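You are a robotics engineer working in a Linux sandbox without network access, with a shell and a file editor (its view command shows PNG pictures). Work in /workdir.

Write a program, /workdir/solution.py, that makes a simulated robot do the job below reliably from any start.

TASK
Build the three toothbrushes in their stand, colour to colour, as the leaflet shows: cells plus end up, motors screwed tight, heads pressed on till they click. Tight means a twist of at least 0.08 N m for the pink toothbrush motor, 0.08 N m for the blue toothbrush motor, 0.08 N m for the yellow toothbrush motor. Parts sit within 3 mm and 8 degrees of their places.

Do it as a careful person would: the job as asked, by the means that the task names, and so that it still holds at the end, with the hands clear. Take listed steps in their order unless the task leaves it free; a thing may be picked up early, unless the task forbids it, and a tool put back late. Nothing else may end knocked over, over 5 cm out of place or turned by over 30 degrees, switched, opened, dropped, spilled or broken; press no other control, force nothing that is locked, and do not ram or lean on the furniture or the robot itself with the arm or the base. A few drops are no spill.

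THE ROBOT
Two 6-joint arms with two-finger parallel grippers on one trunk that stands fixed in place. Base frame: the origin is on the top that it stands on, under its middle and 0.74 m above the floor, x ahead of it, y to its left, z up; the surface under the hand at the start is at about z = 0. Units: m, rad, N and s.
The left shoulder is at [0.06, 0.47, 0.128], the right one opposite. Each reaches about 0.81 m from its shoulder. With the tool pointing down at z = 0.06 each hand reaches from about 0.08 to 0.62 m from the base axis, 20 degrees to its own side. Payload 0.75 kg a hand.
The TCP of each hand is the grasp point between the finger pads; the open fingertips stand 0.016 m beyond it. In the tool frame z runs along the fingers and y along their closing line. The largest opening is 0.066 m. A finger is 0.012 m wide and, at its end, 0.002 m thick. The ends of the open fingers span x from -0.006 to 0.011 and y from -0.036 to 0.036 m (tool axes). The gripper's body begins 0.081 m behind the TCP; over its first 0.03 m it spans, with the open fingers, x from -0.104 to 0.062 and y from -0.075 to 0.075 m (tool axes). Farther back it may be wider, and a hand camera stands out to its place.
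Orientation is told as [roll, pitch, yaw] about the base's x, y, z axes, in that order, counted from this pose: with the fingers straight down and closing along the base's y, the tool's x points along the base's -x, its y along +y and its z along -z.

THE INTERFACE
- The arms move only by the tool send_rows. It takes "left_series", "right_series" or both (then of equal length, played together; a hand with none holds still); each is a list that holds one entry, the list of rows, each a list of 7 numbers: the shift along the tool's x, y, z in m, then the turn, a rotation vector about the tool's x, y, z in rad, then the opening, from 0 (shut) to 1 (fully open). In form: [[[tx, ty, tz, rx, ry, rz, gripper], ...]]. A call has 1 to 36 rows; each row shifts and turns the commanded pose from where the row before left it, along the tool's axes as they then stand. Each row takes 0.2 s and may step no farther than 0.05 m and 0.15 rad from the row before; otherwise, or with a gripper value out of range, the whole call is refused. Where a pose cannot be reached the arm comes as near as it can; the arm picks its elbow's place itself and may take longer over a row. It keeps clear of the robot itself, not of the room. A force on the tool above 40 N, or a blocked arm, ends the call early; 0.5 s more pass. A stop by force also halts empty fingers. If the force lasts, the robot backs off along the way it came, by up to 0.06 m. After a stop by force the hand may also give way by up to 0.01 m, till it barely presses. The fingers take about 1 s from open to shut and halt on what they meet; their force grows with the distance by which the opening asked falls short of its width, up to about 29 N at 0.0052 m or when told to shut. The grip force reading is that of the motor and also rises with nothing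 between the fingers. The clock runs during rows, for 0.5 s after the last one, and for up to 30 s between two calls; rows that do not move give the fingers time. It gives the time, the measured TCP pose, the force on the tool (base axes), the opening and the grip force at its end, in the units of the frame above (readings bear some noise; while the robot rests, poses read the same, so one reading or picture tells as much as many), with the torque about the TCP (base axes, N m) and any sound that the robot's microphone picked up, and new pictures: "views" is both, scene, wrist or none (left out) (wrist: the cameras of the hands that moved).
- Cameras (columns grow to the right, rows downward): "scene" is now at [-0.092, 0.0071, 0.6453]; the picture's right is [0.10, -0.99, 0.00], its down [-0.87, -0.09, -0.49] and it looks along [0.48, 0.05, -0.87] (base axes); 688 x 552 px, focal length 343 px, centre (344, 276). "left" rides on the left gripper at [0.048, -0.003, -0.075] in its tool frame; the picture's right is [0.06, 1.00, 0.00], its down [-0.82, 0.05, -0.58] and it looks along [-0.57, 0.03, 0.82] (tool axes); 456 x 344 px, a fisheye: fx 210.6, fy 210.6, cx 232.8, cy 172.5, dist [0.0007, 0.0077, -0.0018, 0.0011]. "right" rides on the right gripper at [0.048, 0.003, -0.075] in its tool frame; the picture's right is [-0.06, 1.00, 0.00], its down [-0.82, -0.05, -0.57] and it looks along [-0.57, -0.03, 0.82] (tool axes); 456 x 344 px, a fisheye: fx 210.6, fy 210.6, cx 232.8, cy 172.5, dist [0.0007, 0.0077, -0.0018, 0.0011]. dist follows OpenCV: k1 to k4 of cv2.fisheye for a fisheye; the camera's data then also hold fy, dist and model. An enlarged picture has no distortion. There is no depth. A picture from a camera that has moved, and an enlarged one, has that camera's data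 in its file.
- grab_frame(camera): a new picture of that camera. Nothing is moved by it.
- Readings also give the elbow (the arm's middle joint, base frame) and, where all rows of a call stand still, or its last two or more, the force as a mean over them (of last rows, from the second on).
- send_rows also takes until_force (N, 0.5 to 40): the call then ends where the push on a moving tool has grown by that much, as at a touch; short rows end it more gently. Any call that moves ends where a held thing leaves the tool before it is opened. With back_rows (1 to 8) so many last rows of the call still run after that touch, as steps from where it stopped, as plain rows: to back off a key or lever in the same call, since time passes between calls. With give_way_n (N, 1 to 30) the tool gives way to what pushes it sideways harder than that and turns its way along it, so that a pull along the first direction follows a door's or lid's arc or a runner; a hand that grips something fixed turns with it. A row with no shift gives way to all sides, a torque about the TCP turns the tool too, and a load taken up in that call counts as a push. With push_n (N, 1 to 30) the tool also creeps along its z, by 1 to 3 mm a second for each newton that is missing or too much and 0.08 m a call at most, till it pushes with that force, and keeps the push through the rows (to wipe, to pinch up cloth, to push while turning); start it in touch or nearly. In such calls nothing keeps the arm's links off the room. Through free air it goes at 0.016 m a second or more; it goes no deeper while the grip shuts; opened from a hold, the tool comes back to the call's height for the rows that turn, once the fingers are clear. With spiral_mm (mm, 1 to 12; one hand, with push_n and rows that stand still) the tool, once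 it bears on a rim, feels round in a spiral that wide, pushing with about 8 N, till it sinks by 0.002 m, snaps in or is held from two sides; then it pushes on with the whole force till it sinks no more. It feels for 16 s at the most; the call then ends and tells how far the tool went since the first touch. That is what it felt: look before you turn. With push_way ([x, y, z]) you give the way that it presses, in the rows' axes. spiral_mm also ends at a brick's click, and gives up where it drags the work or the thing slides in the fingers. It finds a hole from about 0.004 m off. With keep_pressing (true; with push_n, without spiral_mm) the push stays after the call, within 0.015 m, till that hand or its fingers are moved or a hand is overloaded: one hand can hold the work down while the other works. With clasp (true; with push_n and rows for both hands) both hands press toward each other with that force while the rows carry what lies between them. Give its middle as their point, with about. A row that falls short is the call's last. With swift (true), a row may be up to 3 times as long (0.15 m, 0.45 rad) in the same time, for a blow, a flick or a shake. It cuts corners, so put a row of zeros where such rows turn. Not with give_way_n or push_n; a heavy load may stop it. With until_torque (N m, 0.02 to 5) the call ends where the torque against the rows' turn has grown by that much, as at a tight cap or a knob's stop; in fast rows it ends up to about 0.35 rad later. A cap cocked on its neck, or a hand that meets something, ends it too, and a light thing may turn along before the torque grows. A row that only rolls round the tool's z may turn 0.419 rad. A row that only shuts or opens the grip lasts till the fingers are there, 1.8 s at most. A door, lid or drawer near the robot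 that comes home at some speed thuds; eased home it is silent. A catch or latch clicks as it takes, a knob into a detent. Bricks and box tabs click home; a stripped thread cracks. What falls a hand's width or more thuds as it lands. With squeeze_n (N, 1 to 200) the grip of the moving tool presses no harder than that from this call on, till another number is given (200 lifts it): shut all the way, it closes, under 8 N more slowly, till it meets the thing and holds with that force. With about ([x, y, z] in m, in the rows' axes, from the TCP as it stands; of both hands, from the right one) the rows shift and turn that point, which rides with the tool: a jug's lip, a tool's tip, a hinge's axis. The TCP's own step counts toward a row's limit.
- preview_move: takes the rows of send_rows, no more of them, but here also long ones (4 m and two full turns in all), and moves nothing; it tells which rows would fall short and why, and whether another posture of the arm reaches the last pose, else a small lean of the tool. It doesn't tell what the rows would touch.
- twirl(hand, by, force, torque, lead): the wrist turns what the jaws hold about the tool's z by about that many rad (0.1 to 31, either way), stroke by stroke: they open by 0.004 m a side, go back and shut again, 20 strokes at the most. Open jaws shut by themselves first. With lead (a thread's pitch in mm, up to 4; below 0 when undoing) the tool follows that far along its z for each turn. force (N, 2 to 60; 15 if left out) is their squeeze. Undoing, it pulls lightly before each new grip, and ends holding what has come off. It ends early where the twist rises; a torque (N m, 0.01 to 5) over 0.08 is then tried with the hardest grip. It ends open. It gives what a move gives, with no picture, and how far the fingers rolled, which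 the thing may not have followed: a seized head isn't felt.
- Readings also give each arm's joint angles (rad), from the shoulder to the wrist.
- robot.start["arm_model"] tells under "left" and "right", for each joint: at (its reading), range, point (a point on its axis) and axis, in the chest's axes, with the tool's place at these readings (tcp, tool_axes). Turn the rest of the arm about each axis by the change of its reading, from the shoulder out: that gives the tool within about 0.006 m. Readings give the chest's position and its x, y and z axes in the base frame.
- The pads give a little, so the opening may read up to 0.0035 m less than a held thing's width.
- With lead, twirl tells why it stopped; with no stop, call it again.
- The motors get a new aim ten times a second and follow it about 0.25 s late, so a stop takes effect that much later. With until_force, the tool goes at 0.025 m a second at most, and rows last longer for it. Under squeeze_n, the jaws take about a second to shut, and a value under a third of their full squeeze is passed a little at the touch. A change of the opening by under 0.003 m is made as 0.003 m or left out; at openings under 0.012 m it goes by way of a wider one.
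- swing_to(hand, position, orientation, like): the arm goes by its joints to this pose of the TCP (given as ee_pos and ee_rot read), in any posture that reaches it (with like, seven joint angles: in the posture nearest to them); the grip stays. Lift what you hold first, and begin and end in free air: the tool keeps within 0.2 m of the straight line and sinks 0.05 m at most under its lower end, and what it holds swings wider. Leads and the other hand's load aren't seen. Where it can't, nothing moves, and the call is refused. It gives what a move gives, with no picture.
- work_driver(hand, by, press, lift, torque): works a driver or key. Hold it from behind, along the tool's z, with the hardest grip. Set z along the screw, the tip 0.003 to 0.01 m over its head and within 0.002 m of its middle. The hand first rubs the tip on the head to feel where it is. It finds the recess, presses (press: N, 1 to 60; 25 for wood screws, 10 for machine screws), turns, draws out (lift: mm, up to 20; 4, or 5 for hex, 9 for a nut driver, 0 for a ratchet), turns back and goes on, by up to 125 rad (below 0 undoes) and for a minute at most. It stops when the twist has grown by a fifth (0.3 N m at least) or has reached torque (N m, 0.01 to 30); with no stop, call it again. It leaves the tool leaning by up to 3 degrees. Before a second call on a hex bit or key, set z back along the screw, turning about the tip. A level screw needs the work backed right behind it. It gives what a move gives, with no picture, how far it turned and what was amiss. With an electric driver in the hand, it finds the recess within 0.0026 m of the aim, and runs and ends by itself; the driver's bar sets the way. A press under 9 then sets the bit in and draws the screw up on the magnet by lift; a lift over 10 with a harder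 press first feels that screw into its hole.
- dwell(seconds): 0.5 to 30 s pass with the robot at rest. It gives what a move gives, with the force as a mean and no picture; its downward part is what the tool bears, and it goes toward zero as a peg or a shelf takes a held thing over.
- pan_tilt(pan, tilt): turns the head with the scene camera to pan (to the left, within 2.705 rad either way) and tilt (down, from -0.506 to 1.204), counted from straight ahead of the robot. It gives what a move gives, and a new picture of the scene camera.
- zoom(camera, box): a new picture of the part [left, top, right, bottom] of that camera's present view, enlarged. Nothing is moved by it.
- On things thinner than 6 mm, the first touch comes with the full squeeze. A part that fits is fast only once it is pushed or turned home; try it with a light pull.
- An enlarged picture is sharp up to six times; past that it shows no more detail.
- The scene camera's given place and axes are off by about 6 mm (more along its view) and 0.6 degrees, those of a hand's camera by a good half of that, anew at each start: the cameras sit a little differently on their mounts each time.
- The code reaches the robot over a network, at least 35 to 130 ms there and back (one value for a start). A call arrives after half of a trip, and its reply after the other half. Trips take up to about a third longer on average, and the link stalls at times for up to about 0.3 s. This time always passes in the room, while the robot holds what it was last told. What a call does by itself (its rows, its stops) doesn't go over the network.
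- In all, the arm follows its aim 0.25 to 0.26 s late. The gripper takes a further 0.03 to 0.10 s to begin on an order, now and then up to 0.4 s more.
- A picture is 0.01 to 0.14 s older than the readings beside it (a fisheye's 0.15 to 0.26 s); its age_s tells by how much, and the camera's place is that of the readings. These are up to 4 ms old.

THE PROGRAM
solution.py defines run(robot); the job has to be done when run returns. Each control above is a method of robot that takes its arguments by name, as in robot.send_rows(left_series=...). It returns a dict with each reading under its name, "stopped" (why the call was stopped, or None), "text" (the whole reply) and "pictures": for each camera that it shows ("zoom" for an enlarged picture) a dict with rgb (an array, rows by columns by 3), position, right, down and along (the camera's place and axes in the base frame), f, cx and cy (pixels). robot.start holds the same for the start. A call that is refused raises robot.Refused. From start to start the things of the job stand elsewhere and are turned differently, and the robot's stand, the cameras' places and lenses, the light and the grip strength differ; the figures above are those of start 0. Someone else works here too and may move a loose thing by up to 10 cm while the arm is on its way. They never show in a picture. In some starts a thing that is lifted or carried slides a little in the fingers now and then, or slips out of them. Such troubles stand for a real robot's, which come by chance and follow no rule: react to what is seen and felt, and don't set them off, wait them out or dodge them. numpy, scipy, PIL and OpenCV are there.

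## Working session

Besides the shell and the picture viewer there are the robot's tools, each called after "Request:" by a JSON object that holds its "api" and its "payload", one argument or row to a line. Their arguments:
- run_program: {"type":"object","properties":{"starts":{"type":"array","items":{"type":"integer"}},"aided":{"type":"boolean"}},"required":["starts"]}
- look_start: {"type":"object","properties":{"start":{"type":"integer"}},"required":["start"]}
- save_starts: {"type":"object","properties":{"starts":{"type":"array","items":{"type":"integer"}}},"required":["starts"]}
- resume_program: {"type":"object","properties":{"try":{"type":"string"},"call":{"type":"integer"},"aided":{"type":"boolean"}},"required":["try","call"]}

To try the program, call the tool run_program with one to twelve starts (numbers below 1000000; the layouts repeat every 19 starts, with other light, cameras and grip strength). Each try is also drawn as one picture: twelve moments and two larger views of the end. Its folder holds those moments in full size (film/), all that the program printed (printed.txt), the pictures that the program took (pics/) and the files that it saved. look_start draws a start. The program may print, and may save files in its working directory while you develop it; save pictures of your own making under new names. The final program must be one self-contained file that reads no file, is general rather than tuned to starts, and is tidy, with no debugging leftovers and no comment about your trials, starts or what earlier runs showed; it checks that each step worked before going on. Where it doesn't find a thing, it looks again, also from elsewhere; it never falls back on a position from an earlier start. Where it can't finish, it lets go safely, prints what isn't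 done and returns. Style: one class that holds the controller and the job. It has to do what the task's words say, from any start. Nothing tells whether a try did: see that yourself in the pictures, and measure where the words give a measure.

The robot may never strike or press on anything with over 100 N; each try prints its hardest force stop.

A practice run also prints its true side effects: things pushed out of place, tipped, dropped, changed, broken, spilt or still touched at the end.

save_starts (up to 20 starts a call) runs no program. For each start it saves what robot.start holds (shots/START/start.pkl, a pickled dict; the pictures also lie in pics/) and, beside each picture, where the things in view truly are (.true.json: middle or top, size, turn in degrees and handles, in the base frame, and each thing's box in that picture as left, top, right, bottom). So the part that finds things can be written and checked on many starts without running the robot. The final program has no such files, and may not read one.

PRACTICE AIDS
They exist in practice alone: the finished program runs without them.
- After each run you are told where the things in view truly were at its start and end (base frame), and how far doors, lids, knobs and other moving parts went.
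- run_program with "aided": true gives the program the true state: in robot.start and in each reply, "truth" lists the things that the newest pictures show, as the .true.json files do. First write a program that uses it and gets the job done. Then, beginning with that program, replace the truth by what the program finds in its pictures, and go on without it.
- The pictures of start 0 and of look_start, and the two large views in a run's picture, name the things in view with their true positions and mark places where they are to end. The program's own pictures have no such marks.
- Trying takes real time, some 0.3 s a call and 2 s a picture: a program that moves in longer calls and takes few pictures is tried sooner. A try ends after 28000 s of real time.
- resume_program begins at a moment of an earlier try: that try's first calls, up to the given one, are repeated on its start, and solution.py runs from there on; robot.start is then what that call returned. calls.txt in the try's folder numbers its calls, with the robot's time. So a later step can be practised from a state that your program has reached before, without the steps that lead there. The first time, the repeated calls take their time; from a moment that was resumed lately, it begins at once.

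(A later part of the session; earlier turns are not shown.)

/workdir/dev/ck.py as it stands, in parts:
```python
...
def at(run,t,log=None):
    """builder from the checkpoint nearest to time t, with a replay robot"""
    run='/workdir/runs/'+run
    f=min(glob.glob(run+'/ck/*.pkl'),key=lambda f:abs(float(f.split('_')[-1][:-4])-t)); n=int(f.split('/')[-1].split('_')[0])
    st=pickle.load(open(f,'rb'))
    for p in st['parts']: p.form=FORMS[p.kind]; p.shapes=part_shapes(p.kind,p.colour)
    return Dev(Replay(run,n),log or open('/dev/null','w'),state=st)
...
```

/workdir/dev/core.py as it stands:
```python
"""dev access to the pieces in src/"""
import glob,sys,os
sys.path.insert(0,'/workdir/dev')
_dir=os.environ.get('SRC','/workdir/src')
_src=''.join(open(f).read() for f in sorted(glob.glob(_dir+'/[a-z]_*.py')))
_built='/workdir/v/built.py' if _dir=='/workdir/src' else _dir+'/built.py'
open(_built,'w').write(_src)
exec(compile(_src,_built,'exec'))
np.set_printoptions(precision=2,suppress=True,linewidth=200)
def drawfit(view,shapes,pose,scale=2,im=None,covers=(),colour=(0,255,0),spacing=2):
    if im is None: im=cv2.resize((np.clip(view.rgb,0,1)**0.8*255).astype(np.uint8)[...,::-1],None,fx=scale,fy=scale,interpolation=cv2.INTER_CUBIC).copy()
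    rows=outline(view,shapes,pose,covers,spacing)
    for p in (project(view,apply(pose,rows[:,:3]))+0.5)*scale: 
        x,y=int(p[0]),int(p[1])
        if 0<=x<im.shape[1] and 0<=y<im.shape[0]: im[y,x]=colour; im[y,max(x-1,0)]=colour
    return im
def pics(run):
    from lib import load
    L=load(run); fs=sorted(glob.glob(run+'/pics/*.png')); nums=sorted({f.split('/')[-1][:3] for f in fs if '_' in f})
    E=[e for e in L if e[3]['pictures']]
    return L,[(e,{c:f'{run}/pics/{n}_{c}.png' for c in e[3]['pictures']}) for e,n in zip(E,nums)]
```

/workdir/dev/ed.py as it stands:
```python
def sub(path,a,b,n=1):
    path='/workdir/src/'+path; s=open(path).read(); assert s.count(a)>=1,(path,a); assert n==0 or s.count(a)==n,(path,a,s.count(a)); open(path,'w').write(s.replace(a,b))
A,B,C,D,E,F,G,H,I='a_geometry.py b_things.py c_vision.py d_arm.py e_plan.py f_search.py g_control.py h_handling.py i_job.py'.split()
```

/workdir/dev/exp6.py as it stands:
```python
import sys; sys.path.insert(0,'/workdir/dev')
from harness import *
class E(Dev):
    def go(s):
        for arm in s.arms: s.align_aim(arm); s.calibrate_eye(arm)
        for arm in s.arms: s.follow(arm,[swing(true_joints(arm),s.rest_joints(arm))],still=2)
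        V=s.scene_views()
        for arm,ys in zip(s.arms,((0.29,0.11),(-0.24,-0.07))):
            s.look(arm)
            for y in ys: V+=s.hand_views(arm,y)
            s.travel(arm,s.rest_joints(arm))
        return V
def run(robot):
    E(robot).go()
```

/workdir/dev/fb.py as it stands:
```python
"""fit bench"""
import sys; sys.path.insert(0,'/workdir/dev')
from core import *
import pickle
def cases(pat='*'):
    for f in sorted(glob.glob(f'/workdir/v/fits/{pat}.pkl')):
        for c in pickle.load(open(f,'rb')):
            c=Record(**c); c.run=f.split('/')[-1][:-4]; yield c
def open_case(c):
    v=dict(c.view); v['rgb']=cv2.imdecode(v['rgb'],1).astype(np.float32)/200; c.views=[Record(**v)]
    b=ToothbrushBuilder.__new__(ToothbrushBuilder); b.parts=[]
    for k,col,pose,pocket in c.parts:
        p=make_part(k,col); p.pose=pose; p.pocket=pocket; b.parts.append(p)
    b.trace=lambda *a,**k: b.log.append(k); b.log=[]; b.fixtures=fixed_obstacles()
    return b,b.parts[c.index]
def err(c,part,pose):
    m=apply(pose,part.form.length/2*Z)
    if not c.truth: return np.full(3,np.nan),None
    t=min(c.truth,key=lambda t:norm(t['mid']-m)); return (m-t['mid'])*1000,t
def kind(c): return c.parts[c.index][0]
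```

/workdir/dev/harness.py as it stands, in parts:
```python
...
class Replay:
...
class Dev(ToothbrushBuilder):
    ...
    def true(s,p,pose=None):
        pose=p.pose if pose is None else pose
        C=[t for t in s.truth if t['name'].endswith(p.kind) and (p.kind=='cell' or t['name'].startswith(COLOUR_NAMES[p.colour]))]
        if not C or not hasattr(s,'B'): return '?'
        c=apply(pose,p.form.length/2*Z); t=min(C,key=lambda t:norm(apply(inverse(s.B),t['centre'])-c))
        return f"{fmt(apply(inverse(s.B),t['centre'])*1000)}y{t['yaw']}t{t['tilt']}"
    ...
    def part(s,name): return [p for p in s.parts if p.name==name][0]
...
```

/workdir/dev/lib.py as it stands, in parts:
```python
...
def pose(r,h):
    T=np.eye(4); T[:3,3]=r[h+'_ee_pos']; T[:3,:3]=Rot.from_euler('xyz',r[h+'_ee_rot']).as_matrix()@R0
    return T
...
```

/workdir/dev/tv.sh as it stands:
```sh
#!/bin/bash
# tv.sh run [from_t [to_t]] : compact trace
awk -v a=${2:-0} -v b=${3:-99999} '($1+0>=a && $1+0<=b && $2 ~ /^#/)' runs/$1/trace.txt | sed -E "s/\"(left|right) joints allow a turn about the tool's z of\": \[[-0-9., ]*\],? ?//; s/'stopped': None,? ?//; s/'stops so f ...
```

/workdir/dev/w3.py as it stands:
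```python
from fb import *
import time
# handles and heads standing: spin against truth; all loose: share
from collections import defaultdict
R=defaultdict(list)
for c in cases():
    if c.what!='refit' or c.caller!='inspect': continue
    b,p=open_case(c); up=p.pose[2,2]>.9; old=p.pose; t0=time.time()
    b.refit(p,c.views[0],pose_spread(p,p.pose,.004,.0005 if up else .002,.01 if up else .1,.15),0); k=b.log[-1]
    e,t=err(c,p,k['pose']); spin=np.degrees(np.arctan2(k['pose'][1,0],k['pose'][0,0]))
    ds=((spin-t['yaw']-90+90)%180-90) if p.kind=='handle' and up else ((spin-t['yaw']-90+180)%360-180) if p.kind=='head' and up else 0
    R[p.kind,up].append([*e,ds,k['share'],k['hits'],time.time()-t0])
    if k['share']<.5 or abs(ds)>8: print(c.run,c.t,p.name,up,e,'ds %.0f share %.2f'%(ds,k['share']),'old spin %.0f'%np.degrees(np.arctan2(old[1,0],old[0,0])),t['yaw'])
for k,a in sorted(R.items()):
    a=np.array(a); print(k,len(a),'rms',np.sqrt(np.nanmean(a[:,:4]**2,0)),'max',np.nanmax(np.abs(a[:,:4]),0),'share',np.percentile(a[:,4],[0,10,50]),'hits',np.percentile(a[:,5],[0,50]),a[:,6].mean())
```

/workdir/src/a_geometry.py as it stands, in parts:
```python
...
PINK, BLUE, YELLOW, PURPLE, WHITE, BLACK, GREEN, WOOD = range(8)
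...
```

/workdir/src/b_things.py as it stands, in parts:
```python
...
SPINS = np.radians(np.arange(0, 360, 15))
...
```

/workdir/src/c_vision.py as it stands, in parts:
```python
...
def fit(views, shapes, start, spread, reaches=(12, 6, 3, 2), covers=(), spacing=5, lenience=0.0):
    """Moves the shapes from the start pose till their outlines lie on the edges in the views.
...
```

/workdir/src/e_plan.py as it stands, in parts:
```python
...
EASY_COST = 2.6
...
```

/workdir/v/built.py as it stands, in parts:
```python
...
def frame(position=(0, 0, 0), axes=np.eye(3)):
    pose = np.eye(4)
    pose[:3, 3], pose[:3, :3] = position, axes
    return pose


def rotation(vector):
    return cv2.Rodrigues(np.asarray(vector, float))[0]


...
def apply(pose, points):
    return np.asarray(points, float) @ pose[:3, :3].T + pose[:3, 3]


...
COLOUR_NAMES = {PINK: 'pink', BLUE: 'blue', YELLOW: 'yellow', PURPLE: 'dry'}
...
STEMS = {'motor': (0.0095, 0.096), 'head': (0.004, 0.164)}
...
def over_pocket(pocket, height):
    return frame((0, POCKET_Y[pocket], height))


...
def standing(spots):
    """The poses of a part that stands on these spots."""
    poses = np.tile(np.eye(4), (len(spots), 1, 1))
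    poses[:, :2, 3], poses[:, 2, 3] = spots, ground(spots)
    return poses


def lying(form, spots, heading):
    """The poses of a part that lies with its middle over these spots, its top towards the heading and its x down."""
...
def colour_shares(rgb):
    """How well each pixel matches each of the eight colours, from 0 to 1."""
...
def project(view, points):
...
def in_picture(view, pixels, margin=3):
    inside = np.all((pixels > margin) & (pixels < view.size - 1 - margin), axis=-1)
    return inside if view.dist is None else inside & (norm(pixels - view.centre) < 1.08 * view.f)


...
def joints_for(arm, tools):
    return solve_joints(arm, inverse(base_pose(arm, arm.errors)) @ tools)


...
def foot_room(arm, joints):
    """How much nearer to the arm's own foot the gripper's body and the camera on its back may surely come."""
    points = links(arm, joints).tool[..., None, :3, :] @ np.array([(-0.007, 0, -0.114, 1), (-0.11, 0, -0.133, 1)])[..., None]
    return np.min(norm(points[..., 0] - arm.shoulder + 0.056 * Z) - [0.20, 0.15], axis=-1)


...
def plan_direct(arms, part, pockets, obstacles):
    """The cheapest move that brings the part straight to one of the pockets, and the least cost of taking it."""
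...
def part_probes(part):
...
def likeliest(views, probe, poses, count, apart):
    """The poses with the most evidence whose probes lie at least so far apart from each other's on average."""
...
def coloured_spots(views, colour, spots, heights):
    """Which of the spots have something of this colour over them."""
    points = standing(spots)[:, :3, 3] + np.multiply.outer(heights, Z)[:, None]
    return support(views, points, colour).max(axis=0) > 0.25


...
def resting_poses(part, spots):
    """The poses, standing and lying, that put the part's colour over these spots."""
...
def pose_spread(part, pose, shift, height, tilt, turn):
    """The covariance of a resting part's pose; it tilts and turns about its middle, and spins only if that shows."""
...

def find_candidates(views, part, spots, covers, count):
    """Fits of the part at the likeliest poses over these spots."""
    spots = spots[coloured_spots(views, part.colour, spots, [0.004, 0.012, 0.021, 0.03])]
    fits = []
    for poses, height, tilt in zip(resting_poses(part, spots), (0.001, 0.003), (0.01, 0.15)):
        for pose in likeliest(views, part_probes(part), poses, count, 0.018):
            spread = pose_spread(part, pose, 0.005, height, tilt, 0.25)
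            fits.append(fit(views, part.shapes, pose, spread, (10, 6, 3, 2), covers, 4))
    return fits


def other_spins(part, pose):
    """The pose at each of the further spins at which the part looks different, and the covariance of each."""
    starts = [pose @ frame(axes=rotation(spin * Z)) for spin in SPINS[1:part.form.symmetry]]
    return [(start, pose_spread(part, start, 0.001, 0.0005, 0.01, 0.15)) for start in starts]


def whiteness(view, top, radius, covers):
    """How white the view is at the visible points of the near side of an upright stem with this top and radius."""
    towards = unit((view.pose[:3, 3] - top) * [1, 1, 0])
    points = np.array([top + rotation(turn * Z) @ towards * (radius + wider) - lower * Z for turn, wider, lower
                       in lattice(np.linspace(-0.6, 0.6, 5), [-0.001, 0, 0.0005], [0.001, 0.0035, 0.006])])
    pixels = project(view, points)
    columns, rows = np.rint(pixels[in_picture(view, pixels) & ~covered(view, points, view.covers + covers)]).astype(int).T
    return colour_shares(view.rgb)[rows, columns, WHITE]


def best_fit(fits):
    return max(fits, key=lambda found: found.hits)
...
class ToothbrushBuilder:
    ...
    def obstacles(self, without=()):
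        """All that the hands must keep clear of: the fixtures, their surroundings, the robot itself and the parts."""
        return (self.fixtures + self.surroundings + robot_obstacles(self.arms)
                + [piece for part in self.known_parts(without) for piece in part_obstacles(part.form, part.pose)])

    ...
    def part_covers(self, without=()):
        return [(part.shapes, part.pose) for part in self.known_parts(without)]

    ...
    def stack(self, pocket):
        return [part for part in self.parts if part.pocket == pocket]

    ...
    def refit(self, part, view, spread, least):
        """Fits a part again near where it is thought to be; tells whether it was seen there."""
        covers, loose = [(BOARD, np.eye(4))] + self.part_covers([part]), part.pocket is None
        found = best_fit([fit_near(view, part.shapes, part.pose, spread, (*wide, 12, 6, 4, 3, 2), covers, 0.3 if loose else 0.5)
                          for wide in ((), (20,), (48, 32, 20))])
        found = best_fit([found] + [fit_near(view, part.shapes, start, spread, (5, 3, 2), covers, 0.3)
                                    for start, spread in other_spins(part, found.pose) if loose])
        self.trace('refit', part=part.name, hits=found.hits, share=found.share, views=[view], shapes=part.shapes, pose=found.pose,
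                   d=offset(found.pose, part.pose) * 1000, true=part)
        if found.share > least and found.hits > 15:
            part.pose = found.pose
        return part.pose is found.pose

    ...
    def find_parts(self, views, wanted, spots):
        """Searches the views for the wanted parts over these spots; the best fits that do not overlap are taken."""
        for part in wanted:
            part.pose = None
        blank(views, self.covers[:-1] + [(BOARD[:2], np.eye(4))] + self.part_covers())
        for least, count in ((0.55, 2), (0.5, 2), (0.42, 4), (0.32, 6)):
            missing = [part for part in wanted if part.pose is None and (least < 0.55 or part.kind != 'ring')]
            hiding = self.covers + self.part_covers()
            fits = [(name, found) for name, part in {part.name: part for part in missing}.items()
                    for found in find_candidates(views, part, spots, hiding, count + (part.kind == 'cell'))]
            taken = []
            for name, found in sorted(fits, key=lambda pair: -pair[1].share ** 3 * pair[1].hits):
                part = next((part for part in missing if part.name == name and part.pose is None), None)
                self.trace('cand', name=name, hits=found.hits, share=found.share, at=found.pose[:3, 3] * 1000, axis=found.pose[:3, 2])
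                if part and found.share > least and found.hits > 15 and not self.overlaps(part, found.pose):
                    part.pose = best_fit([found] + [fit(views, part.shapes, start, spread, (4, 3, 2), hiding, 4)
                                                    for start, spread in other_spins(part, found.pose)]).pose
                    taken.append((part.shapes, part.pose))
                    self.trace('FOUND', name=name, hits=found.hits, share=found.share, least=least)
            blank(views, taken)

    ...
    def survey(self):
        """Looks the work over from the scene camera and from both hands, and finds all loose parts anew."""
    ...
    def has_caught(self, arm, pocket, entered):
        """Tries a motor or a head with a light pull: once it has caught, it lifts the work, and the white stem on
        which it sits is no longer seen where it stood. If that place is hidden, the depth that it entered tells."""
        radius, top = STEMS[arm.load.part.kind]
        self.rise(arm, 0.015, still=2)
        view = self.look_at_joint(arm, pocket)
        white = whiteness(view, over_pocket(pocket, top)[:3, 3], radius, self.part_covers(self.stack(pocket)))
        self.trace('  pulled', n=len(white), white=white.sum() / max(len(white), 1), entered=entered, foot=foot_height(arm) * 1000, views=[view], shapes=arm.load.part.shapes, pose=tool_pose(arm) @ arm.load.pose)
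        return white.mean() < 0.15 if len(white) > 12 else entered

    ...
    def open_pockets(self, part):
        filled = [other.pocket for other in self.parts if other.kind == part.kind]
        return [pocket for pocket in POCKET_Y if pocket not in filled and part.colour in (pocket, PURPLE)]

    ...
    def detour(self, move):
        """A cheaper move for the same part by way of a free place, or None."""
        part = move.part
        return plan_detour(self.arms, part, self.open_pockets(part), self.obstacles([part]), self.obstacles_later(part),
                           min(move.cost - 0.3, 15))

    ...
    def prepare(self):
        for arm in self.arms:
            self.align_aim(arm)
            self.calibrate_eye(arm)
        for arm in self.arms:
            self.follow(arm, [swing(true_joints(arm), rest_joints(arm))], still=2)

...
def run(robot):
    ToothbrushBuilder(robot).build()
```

```bash
cd /workdir && export OMP_NUM_THREADS=1 && cat > dev/w6.py <<'EOF'
from fb import *
import core
core.colour_shares=lambda rgb: np.dstack([cv2.cvtColor(rgb,cv2.COLOR_RGB2HSV)[...,1]]*8)
seen=set(); I=[]
for c in cases():
    if c.what!='stack' or str(c.held) not in STEMS: continue
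    if not c.lift and (c.run,c.pocket,c.held) in seen or c.lift and c.t>470 and c.run[-1]=='5': continue
    seen.add((c.run,c.pocket,c.held))
    b,p=open_case(c); r,top=STEMS[c.held]; v=c.views[0]; cov=b.part_covers(b.stack(c.pocket))
    w=whiteness(v,over_pocket(c.pocket,top)[:3,3],r,cov)
    body=whiteness(v,over_pocket(c.pocket,top-.015-.008*(c.held=='head'))[:3,3],r+.001+.005*(c.held=='head'),cov)
    if len(w)>12 and len(body):
        print(c.run[4:],c.t,c.held,COLOUR_NAMES[c.pocket],'lift %.0f'%(c.lift*1000),np.percentile(w,[10,25,50]),'body',np.percentile(body,[10,25,50]))
        if np.percentile(w,25)>.17:
            px=project(v,over_pocket(c.pocket,top)[:3,3]).astype(int); im=(np.clip(v.rgb,0,1)**.8*255).astype(np.uint8)[...,::-1]
            I.append(cv2.resize(cv2.getRectSubPix(im,(130,130),tuple(map(float,px))),(300,300)))
cv2.imwrite('/workdir/v/a.png',np.hstack(I[:7]))
EOF
python3 dev/w6.py
```

```text
start0 390.1 motor blue lift 0 [0.01 0.02 0.02] body [0.88 0.89 0.91]
start0 689.8 motor pink lift 0 [0.1  0.13 0.2 ] body [0.53 0.58 0.72]
start0 930.7 motor yellow lift 0 [0.03 0.06 0.07] body [0.84 0.88 0.91]
start0 937.7 motor yellow lift 11 [0.88 0.92 0.95] body [0.87 0.89 0.91]
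start12 409.1 motor blue lift 0 [0.01 0.01 0.03] body [0.86 0.89 0.9 ]
start12 639.7 motor yellow lift 0 [0.01 0.03 0.05] body [0.97 0.98 0.99]
start12 881.9 motor pink lift 0 [0.03 0.04 0.05] body [0.63 0.64 0.65]
start12 1222.0 head pink lift 0 [0.14 0.17 0.21] body [0.4  0.42 0.43]
start12 1259.8 head yellow lift 0 [0.02 0.04 0.07] body [0.95 0.96 0.97]
start15 340.0 motor yellow lift 0 [0.01 0.02 0.03] body [0.86 0.87 0.9 ]
start15 578.9 motor blue lift 0 [0.1  0.11 0.13] body [0.72 0.74 0.76]
start15 876.4 motor pink lift 0 [0.13 0.2  0.29] body [0.62 0.72 0.85]
start15 1186.5 head blue lift 0 [0.05 0.06 0.08] body [0.85 0.86 0.86]
start15 1224.3 head yellow lift 0 [0.21 0.32 0.56] body [0.64 0.65 0.72]
start15 1270.2 head pink lift 0 [0.01 0.02 0.03] body [0.53 0.55 0.59]
start17 317.2 motor blue lift 0 [0.04 0.13 0.16] body [0.73 0.82 0.88]
start17 533.1 motor yellow lift 0 [0.07 0.09 0.09] body [0.98 0.98 0.99]
start17 788.7 motor pink lift 0 [0.03 0.04 0.06] body [0.59 0.61 0.61]
start18 314.2 motor blue lift 0 [0.06 0.06 0.07] body [0.83 0.84 0.85]
start18 511.9 motor yellow lift 0 [0.04 0.07 0.17] body [0.79 0.81 0.85]
start18 736.5 motor pink lift 0 [0.05 0.06 0.07] body [0.66 0.67 0.67]
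start18 1053.7 head blue lift 0 [0.07 0.12 0.22] body [0.62 0.68 0.71]
start18 1093.8 head pink lift 0 [0.1  0.16 0.23] body [0.38 0.39 0.4 ]
start18 1134.2 head yellow lift 0 [0.01 0.02 0.03] body [0.91 0.91 0.93]
start2 326.2 motor blue lift 0 [0.02 0.04 0.07] body [0.86 0.87 0.87]
start2 562.9 motor yellow lift 0 [0.01 0.02 0.03] body [0.71 0.83 0.91]
start2 807.0 motor pink lift 0 [0.02 0.03 0.04] body [0.59 0.59 0.6 ]
start2 1159.6 head pink lift 0 [0.09 0.12 0.18] body [0.41 0.43 0.45]
start2 1198.1 head yellow lift 0 [0.01 0.02 0.03] body [0.81 0.82 0.87]
start4 286.5 motor blue lift 0 [0.1  0.11 0.12] body [0.68 0.7  0.76]
start4 405.1 motor yellow lift 0 [0.11 0.13 0.15] body [0.97 0.97 0.99]
start4 635.5 motor pink lift 0 [0.03 0.04 0.05] body [0.64 0.64 0.65]
start5 313.0 motor pink lift 0 [0.04 0.07 0.08] body [0.46 0.47 0.49]
start5 321.3 motor pink lift 11 [0.49 0.5  0.53] body [0.47 0.48 0.53]
start5 452.2 motor blue lift 0 [0.03 0.06 0.07] body [0.83 0.83 0.84]
start5 459.3 motor blue lift 11 [0.03 0.04 0.07] body [0.82 0.82 0.84]
start5 761.3 motor yellow lift 0 [0.02 0.04 0.06] body [0.69 0.77 0.86]
start6 285.6 motor pink lift 0 [0.07 0.09 0.14] body [0.52 0.53 0.56]
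start6 490.1 motor yellow lift 0 [0.2  0.21 0.23] body [0.99 0.99 0.99]
start6 735.5 motor blue lift 0 [0.02 0.04 0.08] body [0.92 0.93 0.94]
```

View /workdir/v/a.png

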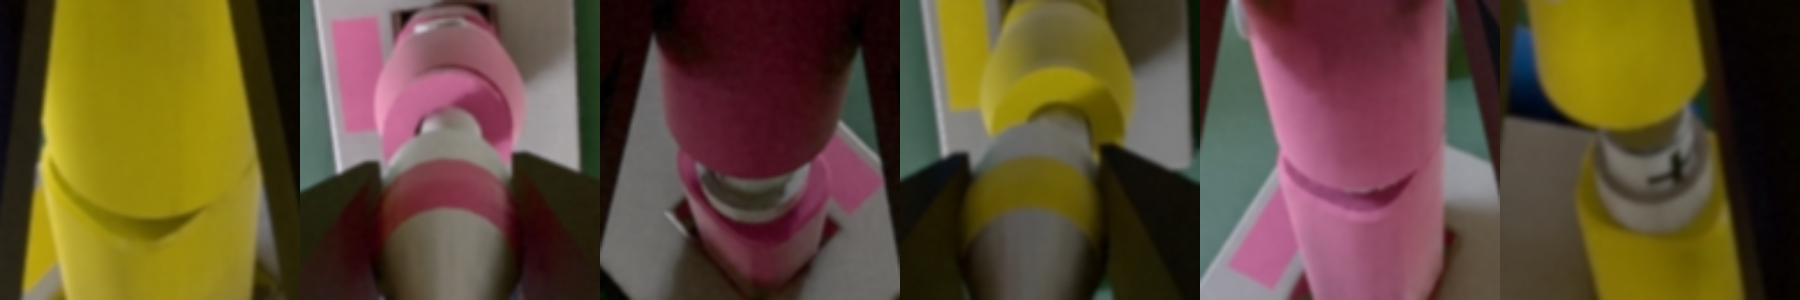

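```bash
cd /workdir && export OMP_NUM_THREADS=1 && python3 - <<'EOF'
import sys; sys.path.insert(0,'dev')
from ed import *
sub(F,'''def whiteness(view, top, radius, covers):
    """How white the view is at the visible points of the near side of an upright stem with this top and radius."""''','''def stem_saturations(view, top, radius, covers):
    """The view's saturation at the visible points of the near side of an upright stem with this top and radius."""''')
sub(F,'''    return colour_shares(view.rgb)[rows, columns, WHITE]''','''    return cv2.cvtColor(view.rgb, cv2.COLOR_RGB2HSV)[rows, columns, 1]''')
sub(H,'''        white = whiteness(view,''','''        seen = stem_saturations(view,''')
sub(H,'''n=len(white), white=white.sum() / max(len(white), 1), entered''','''n=len(seen), sat=np.percentile(seen, [10, 25, 50]) * 100 if len(seen) else 0, entered''')
sub(H,'''        return white.mean() < 0.15 if len(white) > 12 else entered''','''        return np.percentile(seen, 10) > 0.3 if len(seen) > 12 else entered''')
EOF
cat > dev/u3.py <<'EOF'
from ck import *
import time
for run,t,name in (('027_start6',1000,'pink ring'),('027_start17',41,'yellow ring'),('027_start1',200,'dry cell'),('027_start11',300,'dry cell'),('027_start13',150,'dry cell')):
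    b=at(run,t,sys.stdout)
    for a in b.arms: a.barred=[]; a.shunned=[]
    for p in b.parts:
        if p.name==name and p.pocket is None and p.pose is not None:
            t0=time.time(); m,tk=plan_direct(b.arms,p,b.open_pockets(p),b.obstacles([p])); d=b.detour(m) if m.cost>EASY_COST else None
            print(run,name,apply(p.pose,p.form.length/2*Z)*1000,p.pose[:3,2],'direct %.1f taking %.1f'%(m.cost,tk),d and ('detour %.1f w %.0f'%(d.cost,d.width*1000),d.goal[:3,3]*1000,d.goal[:3,2],'foot %.0f'%(1000*foot_room(d.arm,joints_for(d.arm,p.pose@d.grasp)))),'%.0fs'%(time.time()-t0))
EOF
python3 dev/u3.py
```

```text
027_start6 pink ring [-108.6553   15.4526    9.3844] [ 0.9779 -0.2081 -0.021 ] direct 8.2 taking 4.7 None 6s
027_start17 yellow ring [  24.629  -373.0259    8.526 ] [-0.6091 -0.7931  0.0023] direct inf taking inf None 1s
027_start1 dry cell [-17.7392 309.8391   7.035 ] [-0.024   0.9995 -0.0223] direct inf taking 1.8 ('detour 7.0 w 14', array([-142.3223,  102.3223,    7.    ]), array([-0.7071,  0.7071,  0.    ]), 'foot -21') 3s
027_start1 dry cell [-125.1909   36.423     6.7934] [-0.9997 -0.0245 -0.0043] direct 8.0 taking 0.3 ('detour 4.7 w 14', array([-66.,  40.,  14.]), array([0., 0., 1.]), 'foot 148') 5s
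027_start11 dry cell [-123.8029  -11.776     6.8627] [-0.9923 -0.1167  0.0405] direct inf taking 3.5 ('detour 8.9 w 14', array([-177.6777,  217.6777,    7.    ]), array([ 0.7071, -0.7071,  0.    ]), 'foot 344') 4s
027_start13 dry cell [-121.5494  235.5898    6.9907] [-0.999   0.0436  0.0011] direct 3.1 taking 0.3 None 5s
027_start13 dry cell [-53.6667 112.8729  39.1288] [-0.0064 -0.0032  1.    ] direct 0.3 taking 0.0 None 0s
027_start13 dry cell [-23.2854 208.7999  39.2849] [-0.0027 -0.0024  1.    ] direct 0.3 taking 0.0 None 0s
```

```bash
cd /workdir && export OMP_NUM_THREADS=1 && cat > dev/u4.py <<'EOF'
import sys; sys.path.insert(0,'/workdir/dev')
from harness import *
run='/workdir/runs/'+sys.argv[1]
class S(Dev):
    verbose=1
    def trace(s,label,views=None,shapes=None,pose=None,true=None,**kw):
        if label in('cand','FOUND') and sys.argv[2] in kw['name'] or label=='clutter': super().trace(label,**kw)
    def find_parts(s,views,*a):
        s.V=views; super().find_parts(views,*a)
b=S(Replay(run),sys.stdout); b.prepare()
try: b.survey()
except EOFError as e: print('eof',e)
p=b.part(sys.argv[2]); print(b.true(p), len(b.V))
pt=np.array(eval(sys.argv[3]))/1000; I=[]
for v in b.V:
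    px=project(v,pt)
    if in_picture(v,px):
        im=drawfit(v,p.shapes,p.pose,3); I.append(cv2.getRectSubPix(im,(300,300),tuple(map(float,px*3))))
cv2.imwrite('/workdir/v/a.png',np.hstack(I[:7]))
EOF
python3 dev/u4.py 027_start17 "yellow ring" 109,-266,9; X="travelled|near|CHECK|eye|scene|look" W=200 N=30 dev/tv.sh 027_start17 1050 1200
```

```text
  30.1 #34 clutter at=[ 130. -460.] r=49.999996
  30.1 #34 clutter at=[  65. -365.] r=35.968998
  30.1 #34 clutter at=[ 170. -425.] r=35.968998
  30.1 #34 cand name=yellow ring hits=29.8 share=0.409 at=[ 108.6 -266.4    0.1] axis=[0. 0. 1.]
  30.1 #34 cand name=yellow ring hits=21.2 share=0.372 at=[ 106.  -258.3    8.8] axis=[-0.  -1.   0.1]
  30.1 #34 cand name=yellow ring hits=20.8 share=0.372 at=[ 107.4 -271.9    7.2] axis=[-0.  1. -0.]
  30.1 #34 cand name=yellow ring hits=8.53 share=0.203 at=[  33.6 -402.9    0.1] axis=[0. 0. 1.]
  30.1 #34 cand name=yellow ring hits=19 share=0.527 at=[  22.1 -376.6    8.9] axis=[ 0.5  0.8 -0. ]
  30.1 #34 FOUND name=yellow ring hits=19 share=0.527 least=0.42
  30.1 #34 cand name=yellow ring hits=29.8 share=0.409 at=[ 108.6 -266.4    0.1] axis=[0. 0. 1.]
  30.1 #34 cand name=yellow ring hits=21.2 share=0.372 at=[ 106.  -258.3    8.8] axis=[-0.  -1.   0.1]
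  30.1 #34 cand name=yellow ring hits=20.8 share=0.372 at=[ 107.4 -271.9    7.2] axis=[-0.  1. -0.]
  30.1 #34 cand name=yellow ring hits=9.91 share=0.242 at=[  32.8 -402.2   10. ] axis=[-0.8  0.6  0. ]
  30.1 #34 cand name=yellow ring hits=8.53 share=0.203 at=[  33.6 -402.9    0.1] axis=[0. 0. 1.]
[ 109. -266.    8.]y-83.0t90 11
1050.3 #508 load part=pink ring hits=127 share=0.728 d=[ -0.1 -0.1 0.2 -8.1 -20. 3.3] mid=[ -1.7 60.8 186.4] spin=74.6 tilt=1.8 true=[ -2. 60. 188.]y144.0t1 pic=60
1050.3 #508 stack top=pink motor lift=0 hits=114 share=0.703 at=[ 0.6 62.6 169.1] axis=[6.3 3.9] pic=61
1050.3 #508 room room=[3.9] slack=[0.4]
1053.3 #511 homed log=[1.1 1.2 0.3] d=[-0.1 0.2 -1.2]
1054.1 #512 sunk at=[ 0.3 62.5 163.9] F=[-0.6 -4.9 -0.6]
1055.2 #513 lower f=0 d=[-1.2 -0.8 9.3] F=[1.6 9.7 2. ] click=False
1056.2 #514 lower f=0 d=[-0.5 0.9 2.1] F=[-0.5 1.6 2. ] click=False
1057.0 #515 lower f=0 d=[-0.2 1.3 0.1] F=[0. 0.7 2.4] click=False
1058.9 #517 opened d=[ 0.1 0.1 0.2 0.6 -2.1 0. ] foot=[ 0.3 63.6 148.1]
1061.0 #520 stack top=pink ring lift=0 hits=146 share=0.509 at=[ 1. 62.4 154.6] axis=[-3.8 14.8] pic=62
1062.5 #521 TROUBLE why=no ring is found within reach
1101.2 #554 TROUBLE why=no ring is found within reach
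1132.2 #585 TROUBLE why=no ring is found within reach
1162.7 #616 TROUBLE why=no ring is found within reach
```

View /workdir/v/a.png

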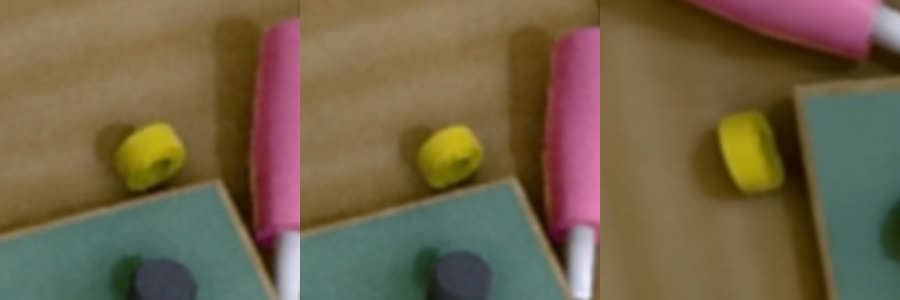

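```bash
cd /workdir && export OMP_NUM_THREADS=1 && python3 - <<'EOF'
import sys; sys.path.insert(0,'dev')
from ed import *
s=open('src/'+F).read()
def cut(a,b): return s[s.index(a):s.index(b)]
sub(F,cut('def find_candidates','def stem_sat'),'''def lookalikes(part, pose):
    """Poses that are easily taken for this one, each with its covariance: other spins, or a ring's other attitudes."""
    if part.kind == 'ring':
        spot = apply(pose, part.form.length / 2 * Z)[None, :2]
        starts = [*standing(spot), *(lying(part.form, spot, heading)[0] for heading in SPINS[:12:2])]
        return [(start, pose_spread(part, start, 0.003, 0.0007, 0.02, 0.25)) for start in starts]
    starts = [pose @ frame(axes=rotation(spin * Z)) for spin in SPINS[1:part.form.symmetry]]
    return [(start, pose_spread(part, start, 0.001, 0.0005, 0.01, 0.15)) for start in starts]


def find_candidates(views, part, spots, covers, count):
    """Fits of the part at the likeliest poses over these spots."""
    spots = spots[coloured_spots(views, part.colour, spots, [0.004, 0.012, 0.021, 0.03])]
    for poses, height, tilt in zip(resting_poses(part, spots), (0.001, 0.003), (0.01, 0.15)):
        for pose in likeliest(views, part_probes(part), poses, count, 0.018):
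            found = fit(views, part.shapes, pose, pose_spread(part, pose, 0.005, height, tilt, 0.25), (10, 6, 3, 2), covers, 4)
            yield best_fit([found] + [fit(views, part.shapes, start, spread, (6, 4, 3, 2), covers, 4)
                                      for start, spread in lookalikes(part, found.pose) if found.share > 0.27])


''')
sub(G,'''                    part.pose = best_fit([found] + [fit(views, part.shapes, start, spread, (4, 3, 2), hiding, 4)
                                                    for start, spread in other_spins(part, found.pose)]).pose
''','''                    part.pose = found.pose
''')
sub(G,'''(5, 3, 2), covers, 0.3)
                                    for start, spread in other_spins(part, found.pose) if loose])''','''(8, 5, 3, 2), covers, 0.3)
                                    for start, spread in lookalikes(part, found.pose) if loose])''')
EOF
python3 dev/u4.py 027_start17 "yellow ring" 109,-266,9; python3 dev/w3.py; cat dev/q2.py
```

```text
  30.1 #34 clutter at=[ 130. -460.] r=49.999996
  30.1 #34 clutter at=[  65. -365.] r=35.968998
  30.1 #34 clutter at=[ 170. -425.] r=35.968998
  30.1 #34 cand name=yellow ring hits=42.6 share=0.677 at=[ 103.6 -266.1    8.8] axis=[ 1.   0.2 -0. ]
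  30.1 #34 FOUND name=yellow ring hits=42.6 share=0.677 least=0.5
  30.1 #34 cand name=yellow ring hits=42.5 share=0.675 at=[ 103.6 -265.7    8.7] axis=[1.  0.1 0. ]
  30.1 #34 cand name=yellow ring hits=41.8 share=0.664 at=[ 103.3 -265.4    9. ] axis=[1.  0.1 0. ]
  30.1 #34 cand name=yellow ring hits=8.53 share=0.203 at=[  33.6 -402.9    0.1] axis=[0. 0. 1.]
[ 109. -266.    8.]y-83.0t90 11
027_start17 225.8 dry cell True [ 0.07 -0.04  0.17] ds 0 share 0.48 old spin -0 -13.0
027_start18 191.1 dry cell True [0.19 0.06 0.41] ds 0 share 0.48 old spin 0 175.0
027_start6 167.3 dry cell True [ 0.09  0.04 -0.1 ] ds 0 share 0.39 old spin -0 165.0
027_start6 238.8 dry cell True [0.53 0.02 0.47] ds 0 share 0.43 old spin 0 -3.0
('cell', np.False_) 16 rms [2.14 1.07 0.92 0.  ] max [4.85 2.12 1.71 0.  ] share [0.53 0.54 0.63] hits [ 86.35 129.19] 0.06636875867843628
('cell', np.True_) 33 rms [0.21 0.17 0.33 0.  ] max [0.6  0.58 0.71 0.  ] share [0.39 0.49 0.59] hits [54.64 84.75] 0.05813161532084147
('handle', np.False_) 7 rms [1.12 1.43 0.91 0.  ] max [2.04 2.05 1.51 0.  ] share [0.79 0.84 0.88] hits [173.08 183.24] 0.2170985766819545
('handle', np.True_) 39 rms [0.58 0.73 0.56 0.32] max [2.06 3.77 1.34 0.83] share [0.74 0.82 0.89] hits [173.85 260.52] 0.2593641036596054
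('head', np.True_) 12 rms [2.22 0.27 0.41 0.53] max [2.63 0.54 0.76 1.32] share [0.64 0.67 0.71] hits [120.78 172.66] 0.48674360911051434
('motor', np.False_) 61 rms [0.82 0.6  0.72 0.  ] max [3.25 1.78 2.57 0.  ] share [0.66 0.8  0.91] hits [117.19 167.47] 0.06506012697688869
('motor', np.True_) 7 rms [0.49 0.13 0.6  0.  ] max [0.73 0.26 0.93 0.  ] share [0.83 0.84 0.85] hits [144.84 151.02] 0.06643121583121163
('ring', np.False_) 4 rms [0.79 0.52 0.72 0.  ] max [1.22 0.64 1.03 0.  ] share [0.54 0.54 0.55] hits [73.57 76.03] 0.12315034866333008
('ring', np.True_) 19 rms [0.59 0.37 0.09 0.  ] max [1.14 0.89 0.17 0.  ] share [0.61 0.67 0.86] hits [ 95.64 133.15] 0.12548080243562398
from exp6 import *
import io
def survey_run(s): return sorted(glob.glob(f'/workdir/runs/01[789]_start{s}'))[-1]
def truths(R):
    T={}
    for e in R.L.values():
        for t in e[3].get('truth',[]): T[(t['name'],tuple(np.round(t['centre'],2)))]=t
    T=list(T.values()); hd=[t for t in T if 'pink bristled' in t['name']][0]['centre']; return T,frame((hd[0]+0.002,hd[1]+0.191,0))
def compare(b,T,B):
    out=[]
    for p in b.parts:
        if p.pose is None: out.append(f'{p.name}:MISSING'); continue
        c=apply(p.pose,[-0.002*(p.kind=='head'),0,p.form.length/2]); C=[t for t in T if t['name'].endswith(p.kind) and (p.kind=='cell' or t['name'].startswith(COLOUR_NAMES[p.colour]))]
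        t=min(C,key=lambda t:norm(apply(inverse(B),t['centre'])-c)); d=(c-apply(inverse(B),t['centre']))*1000; tilt=np.degrees(np.arccos(p.pose[2,2])); dt=tilt-t['tilt']
        if p.kind=='ring' and t['tilt']==180: dt=tilt
        sp=0
        if p.kind in('handle','head') and t['tilt']==0: per=180 if p.kind=='handle' else 360; sp=(np.degrees(np.arctan2(p.pose[1,0],p.pose[0,0]))-t['yaw']-90+per/2)%per-per/2
        if norm(d)>2.5 or abs(dt)>5 or abs(sp)>12: out.append(f'{p.name}:d{d.round()} tilt{dt:.0f} spin{sp:.0f}')
    return out
def getviews(s):
    V,T,B,st=pickle.load(open(f'/workdir/v/views_{s}.pkl','rb'))
    for v in V: v.rgb=v.rgb.astype(np.float32)
    return V,T,B,st
if __name__=='__main__':
  os.chdir('/workdir/v')
  for s in map(int,sys.argv[1:]):
    V,T,B,st=getviews(s); log=io.StringIO(); b=E(Replay(survey_run(s)),log,st); b.parts=[make_part(p.kind,p.colour) for p in b.parts]; t0=time.process_time()
    weigh_colours(V)
    b.find_surroundings(V); t1=time.process_time()
    b.find_parts(V,b.parts,lattice(np.arange(-0.25,0.26,0.004),np.arange(-0.45,0.5,0.004)))
    open(f'q2_{s}.txt','w').write(log.getvalue()); print(s,f'{t1-t0:.1f}s {time.process_time()-t1:.1f}s',*compare(b,T,B),flush=True)
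    pickle.dump({k:v for k,v in b.__dict__.items() if k not in('robot','log','live','cpu0','last')},open(f'state_{s}.pkl','wb'))
    ims=[]
    for v in V:
        sc=1 if v.dist is None else 1.5; im=None
        for p in b.parts:
            if p.pose is not None: im=drawfit(v,p.shapes,p.pose,sc,im,[(BOARD,np.eye(4))],spacing=2)
        ims.append(im)
    from sheet import sheet; sheet(ims,f'q2_{s}.jpg',4,480,400)
```

```bash
cd /workdir && export OMP_NUM_THREADS=1 && (python3 dev/q2.py 0 1 2 3 4 5 6 7 8 9 > v/qa.log 2>&1 & python3 dev/q2.py 10 11 12 13 14 15 16 17 18 > v/qb.log 2>&1; wait); cat v/qa.log v/qb.log | cut -c1-250
```

```text
Traceback (most recent call last):
  File "/workdir/dev/q2.py", line 27, in <module>
    V,T,B,st=getviews(s); log=io.StringIO(); b=E(Replay(survey_run(s)),log,st); b.parts=[make_part(p.kind,p.colour) for p in b.parts]; t0=time.process_time()
                                               ~^^^^^^^^^^^^^^^^^^^^^^^^^^^^^^
  File "/workdir/dev/harness.py", line 29, in __init__
    else: s.__dict__.update(state); s.robot=robot; s.note(robot.start)
                                                   ~~~~~~^^^^^^^^^^^^^
  File "/workdir/dev/harness.py", line 39, in note
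    return super().note(reply)
           ~~~~~~~~~~~~^^^^^^^
  File "/workdir/v/built.py", line 1244, in note
    self.clicked = self.clicked or 'snap' in str(reply.get('heard'))
                   ^^^^^^^^^^^^
AttributeError: 'E' object has no attribute 'clicked'
Traceback (most recent call last):
  File "/workdir/dev/q2.py", line 27, in <module>
    V,T,B,st=getviews(s); log=io.StringIO(); b=E(Replay(survey_run(s)),log,st); b.parts=[make_part(p.kind,p.colour) for p in b.parts]; t0=time.process_time()
                                               ~^^^^^^^^^^^^^^^^^^^^^^^^^^^^^^
  File "/workdir/dev/harness.py", line 29, in __init__
    else: s.__dict__.update(state); s.robot=robot; s.note(robot.start)
                                                   ~~~~~~^^^^^^^^^^^^^
  File "/workdir/dev/harness.py", line 39, in note
    return super().note(reply)
           ~~~~~~~~~~~~^^^^^^^
  File "/workdir/v/built.py", line 1244, in note
    self.clicked = self.clicked or 'snap' in str(reply.get('heard'))
                   ^^^^^^^^^^^^
AttributeError: 'E' object has no attribute 'clicked'
```

```bash
cd /workdir && export OMP_NUM_THREADS=1 && sed -i 's/    V,T,B,st=pickle.load(open(f.\/workdir\/v\/views_{s}.pkl.,.rb.))/&; st["clicked"]=False/' dev/q2.py && sed -i 's/^    ims=\[\]/    continue\n    ims=[]/' dev/q2.py && (python3 dev/q2.py 0 1 2 3 4 5 6 7 8 9 > v/qa.log 2>&1 & python3 dev/q2.py 10 11 12 13 14 15 16 17 18 > v/qb.log 2>&1; wait); cat v/qa.log v/qb.log | cut -c1-250
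```

```text
0 0.6s 14.7s blue handle:d[-4. -3.  3.] tilt-4 spin0 pink motor:d[-3.  2.  1.] tilt1 spin0
1 0.6s 13.6s
2 0.6s 16.7s
3 0.6s 13.6s yellow motor:d[ 1. -1. -2.] tilt0 spin0 blue ring:d[ 1. -1. -0.] tilt6 spin0
4 0.5s 13.3s pink handle:d[ 0. -0. -0.] tilt0 spin50
5 0.5s 14.7s pink motor:d[-0.  1.  3.] tilt1 spin0
6 0.5s 21.5s
7 0.5s 14.5s pink handle:d[-0. -0. -1.] tilt0 spin-50 pink motor:d[-2.  1. -1.] tilt-6 spin0
8 0.6s 15.5s pink motor:d[ 0.  0. -3.] tilt-2 spin0
9 0.5s 14.3s blue handle:d[-2. -1.  2.] tilt1 spin0
10 0.7s 19.6s
11 0.5s 18.5s blue handle:d[-3. -3.  5.] tilt2 spin0 blue motor:d[-2. -0.  2.] tilt-1 spin0
12 0.6s 17.0s
13 0.5s 14.9s blue handle:d[-1. -1.  0.] tilt1 spin22
14 0.5s 15.5s blue handle:d[-3. -2.  2.] tilt1 spin0 pink motor:d[-3.  2.  2.] tilt-0 spin0 yellow motor:d[-2.  2.  2.] tilt-0 spin0
15 0.5s 16.7s pink handle:d[ 0. -0.  0.] tilt0 spin72
16 0.5s 14.5s pink motor:d[-4.  2.  1.] tilt-0 spin0
17 0.6s 13.9s blue handle:d[ 0. -1. -0.] tilt1 spin-59
18 0.5s 14.6s
```

```bash
cd /workdir && export OMP_NUM_THREADS=1 && (python3 dev/mock.py full 1 6 7 8 > v/qa.log 2>&1 & python3 dev/mock.py full 10 11 14 17 > v/qb.log 2>&1; wait); cat v/qa.log v/qb.log | cut -c1-250
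```

```text
Trouble: the pink motor does not go in
1 t=287 calls=227 pics=98 cpu=100 done=6 moves=11 worst=[4.65 6.8  7.24 7.67]
Trouble: the yellow motor does not go in
6 t=534 calls=306 pics=144 cpu=41 done=7 moves=9 worst=[0.307 0.379 3.71  6.26 ]
Trouble: the blue motor does not go in
7 t=255 calls=208 pics=92 cpu=41 done=6 moves=8 worst=[0.339 0.491 1.1   3.12 ]
Trouble: the blue motor does not go in
8 t=234 calls=194 pics=86 cpu=33 done=6 moves=7 worst=[0.2   0.303 0.489 2.82 ]
Trouble: the yellow motor does not go in
10 t=458 calls=248 pics=108 cpu=42 done=7 moves=9 worst=[0.487 1.08  2.29  4.7  ]
Trouble: the yellow motor does not go in
11 t=318 calls=229 pics=98 cpu=48 done=6 moves=9 worst=[2.41 3.01 3.12 7.67]
Trouble: the pink motor does not go in
14 t=249 calls=195 pics=86 cpu=29 done=6 moves=7 worst=[0.303 0.304 1.28  1.71 ]
Trouble: the blue motor does not go in
17 t=252 calls=208 pics=92 cpu=37 done=6 moves=8 worst=[0.303 0.306 1.07  3.45 ]
```

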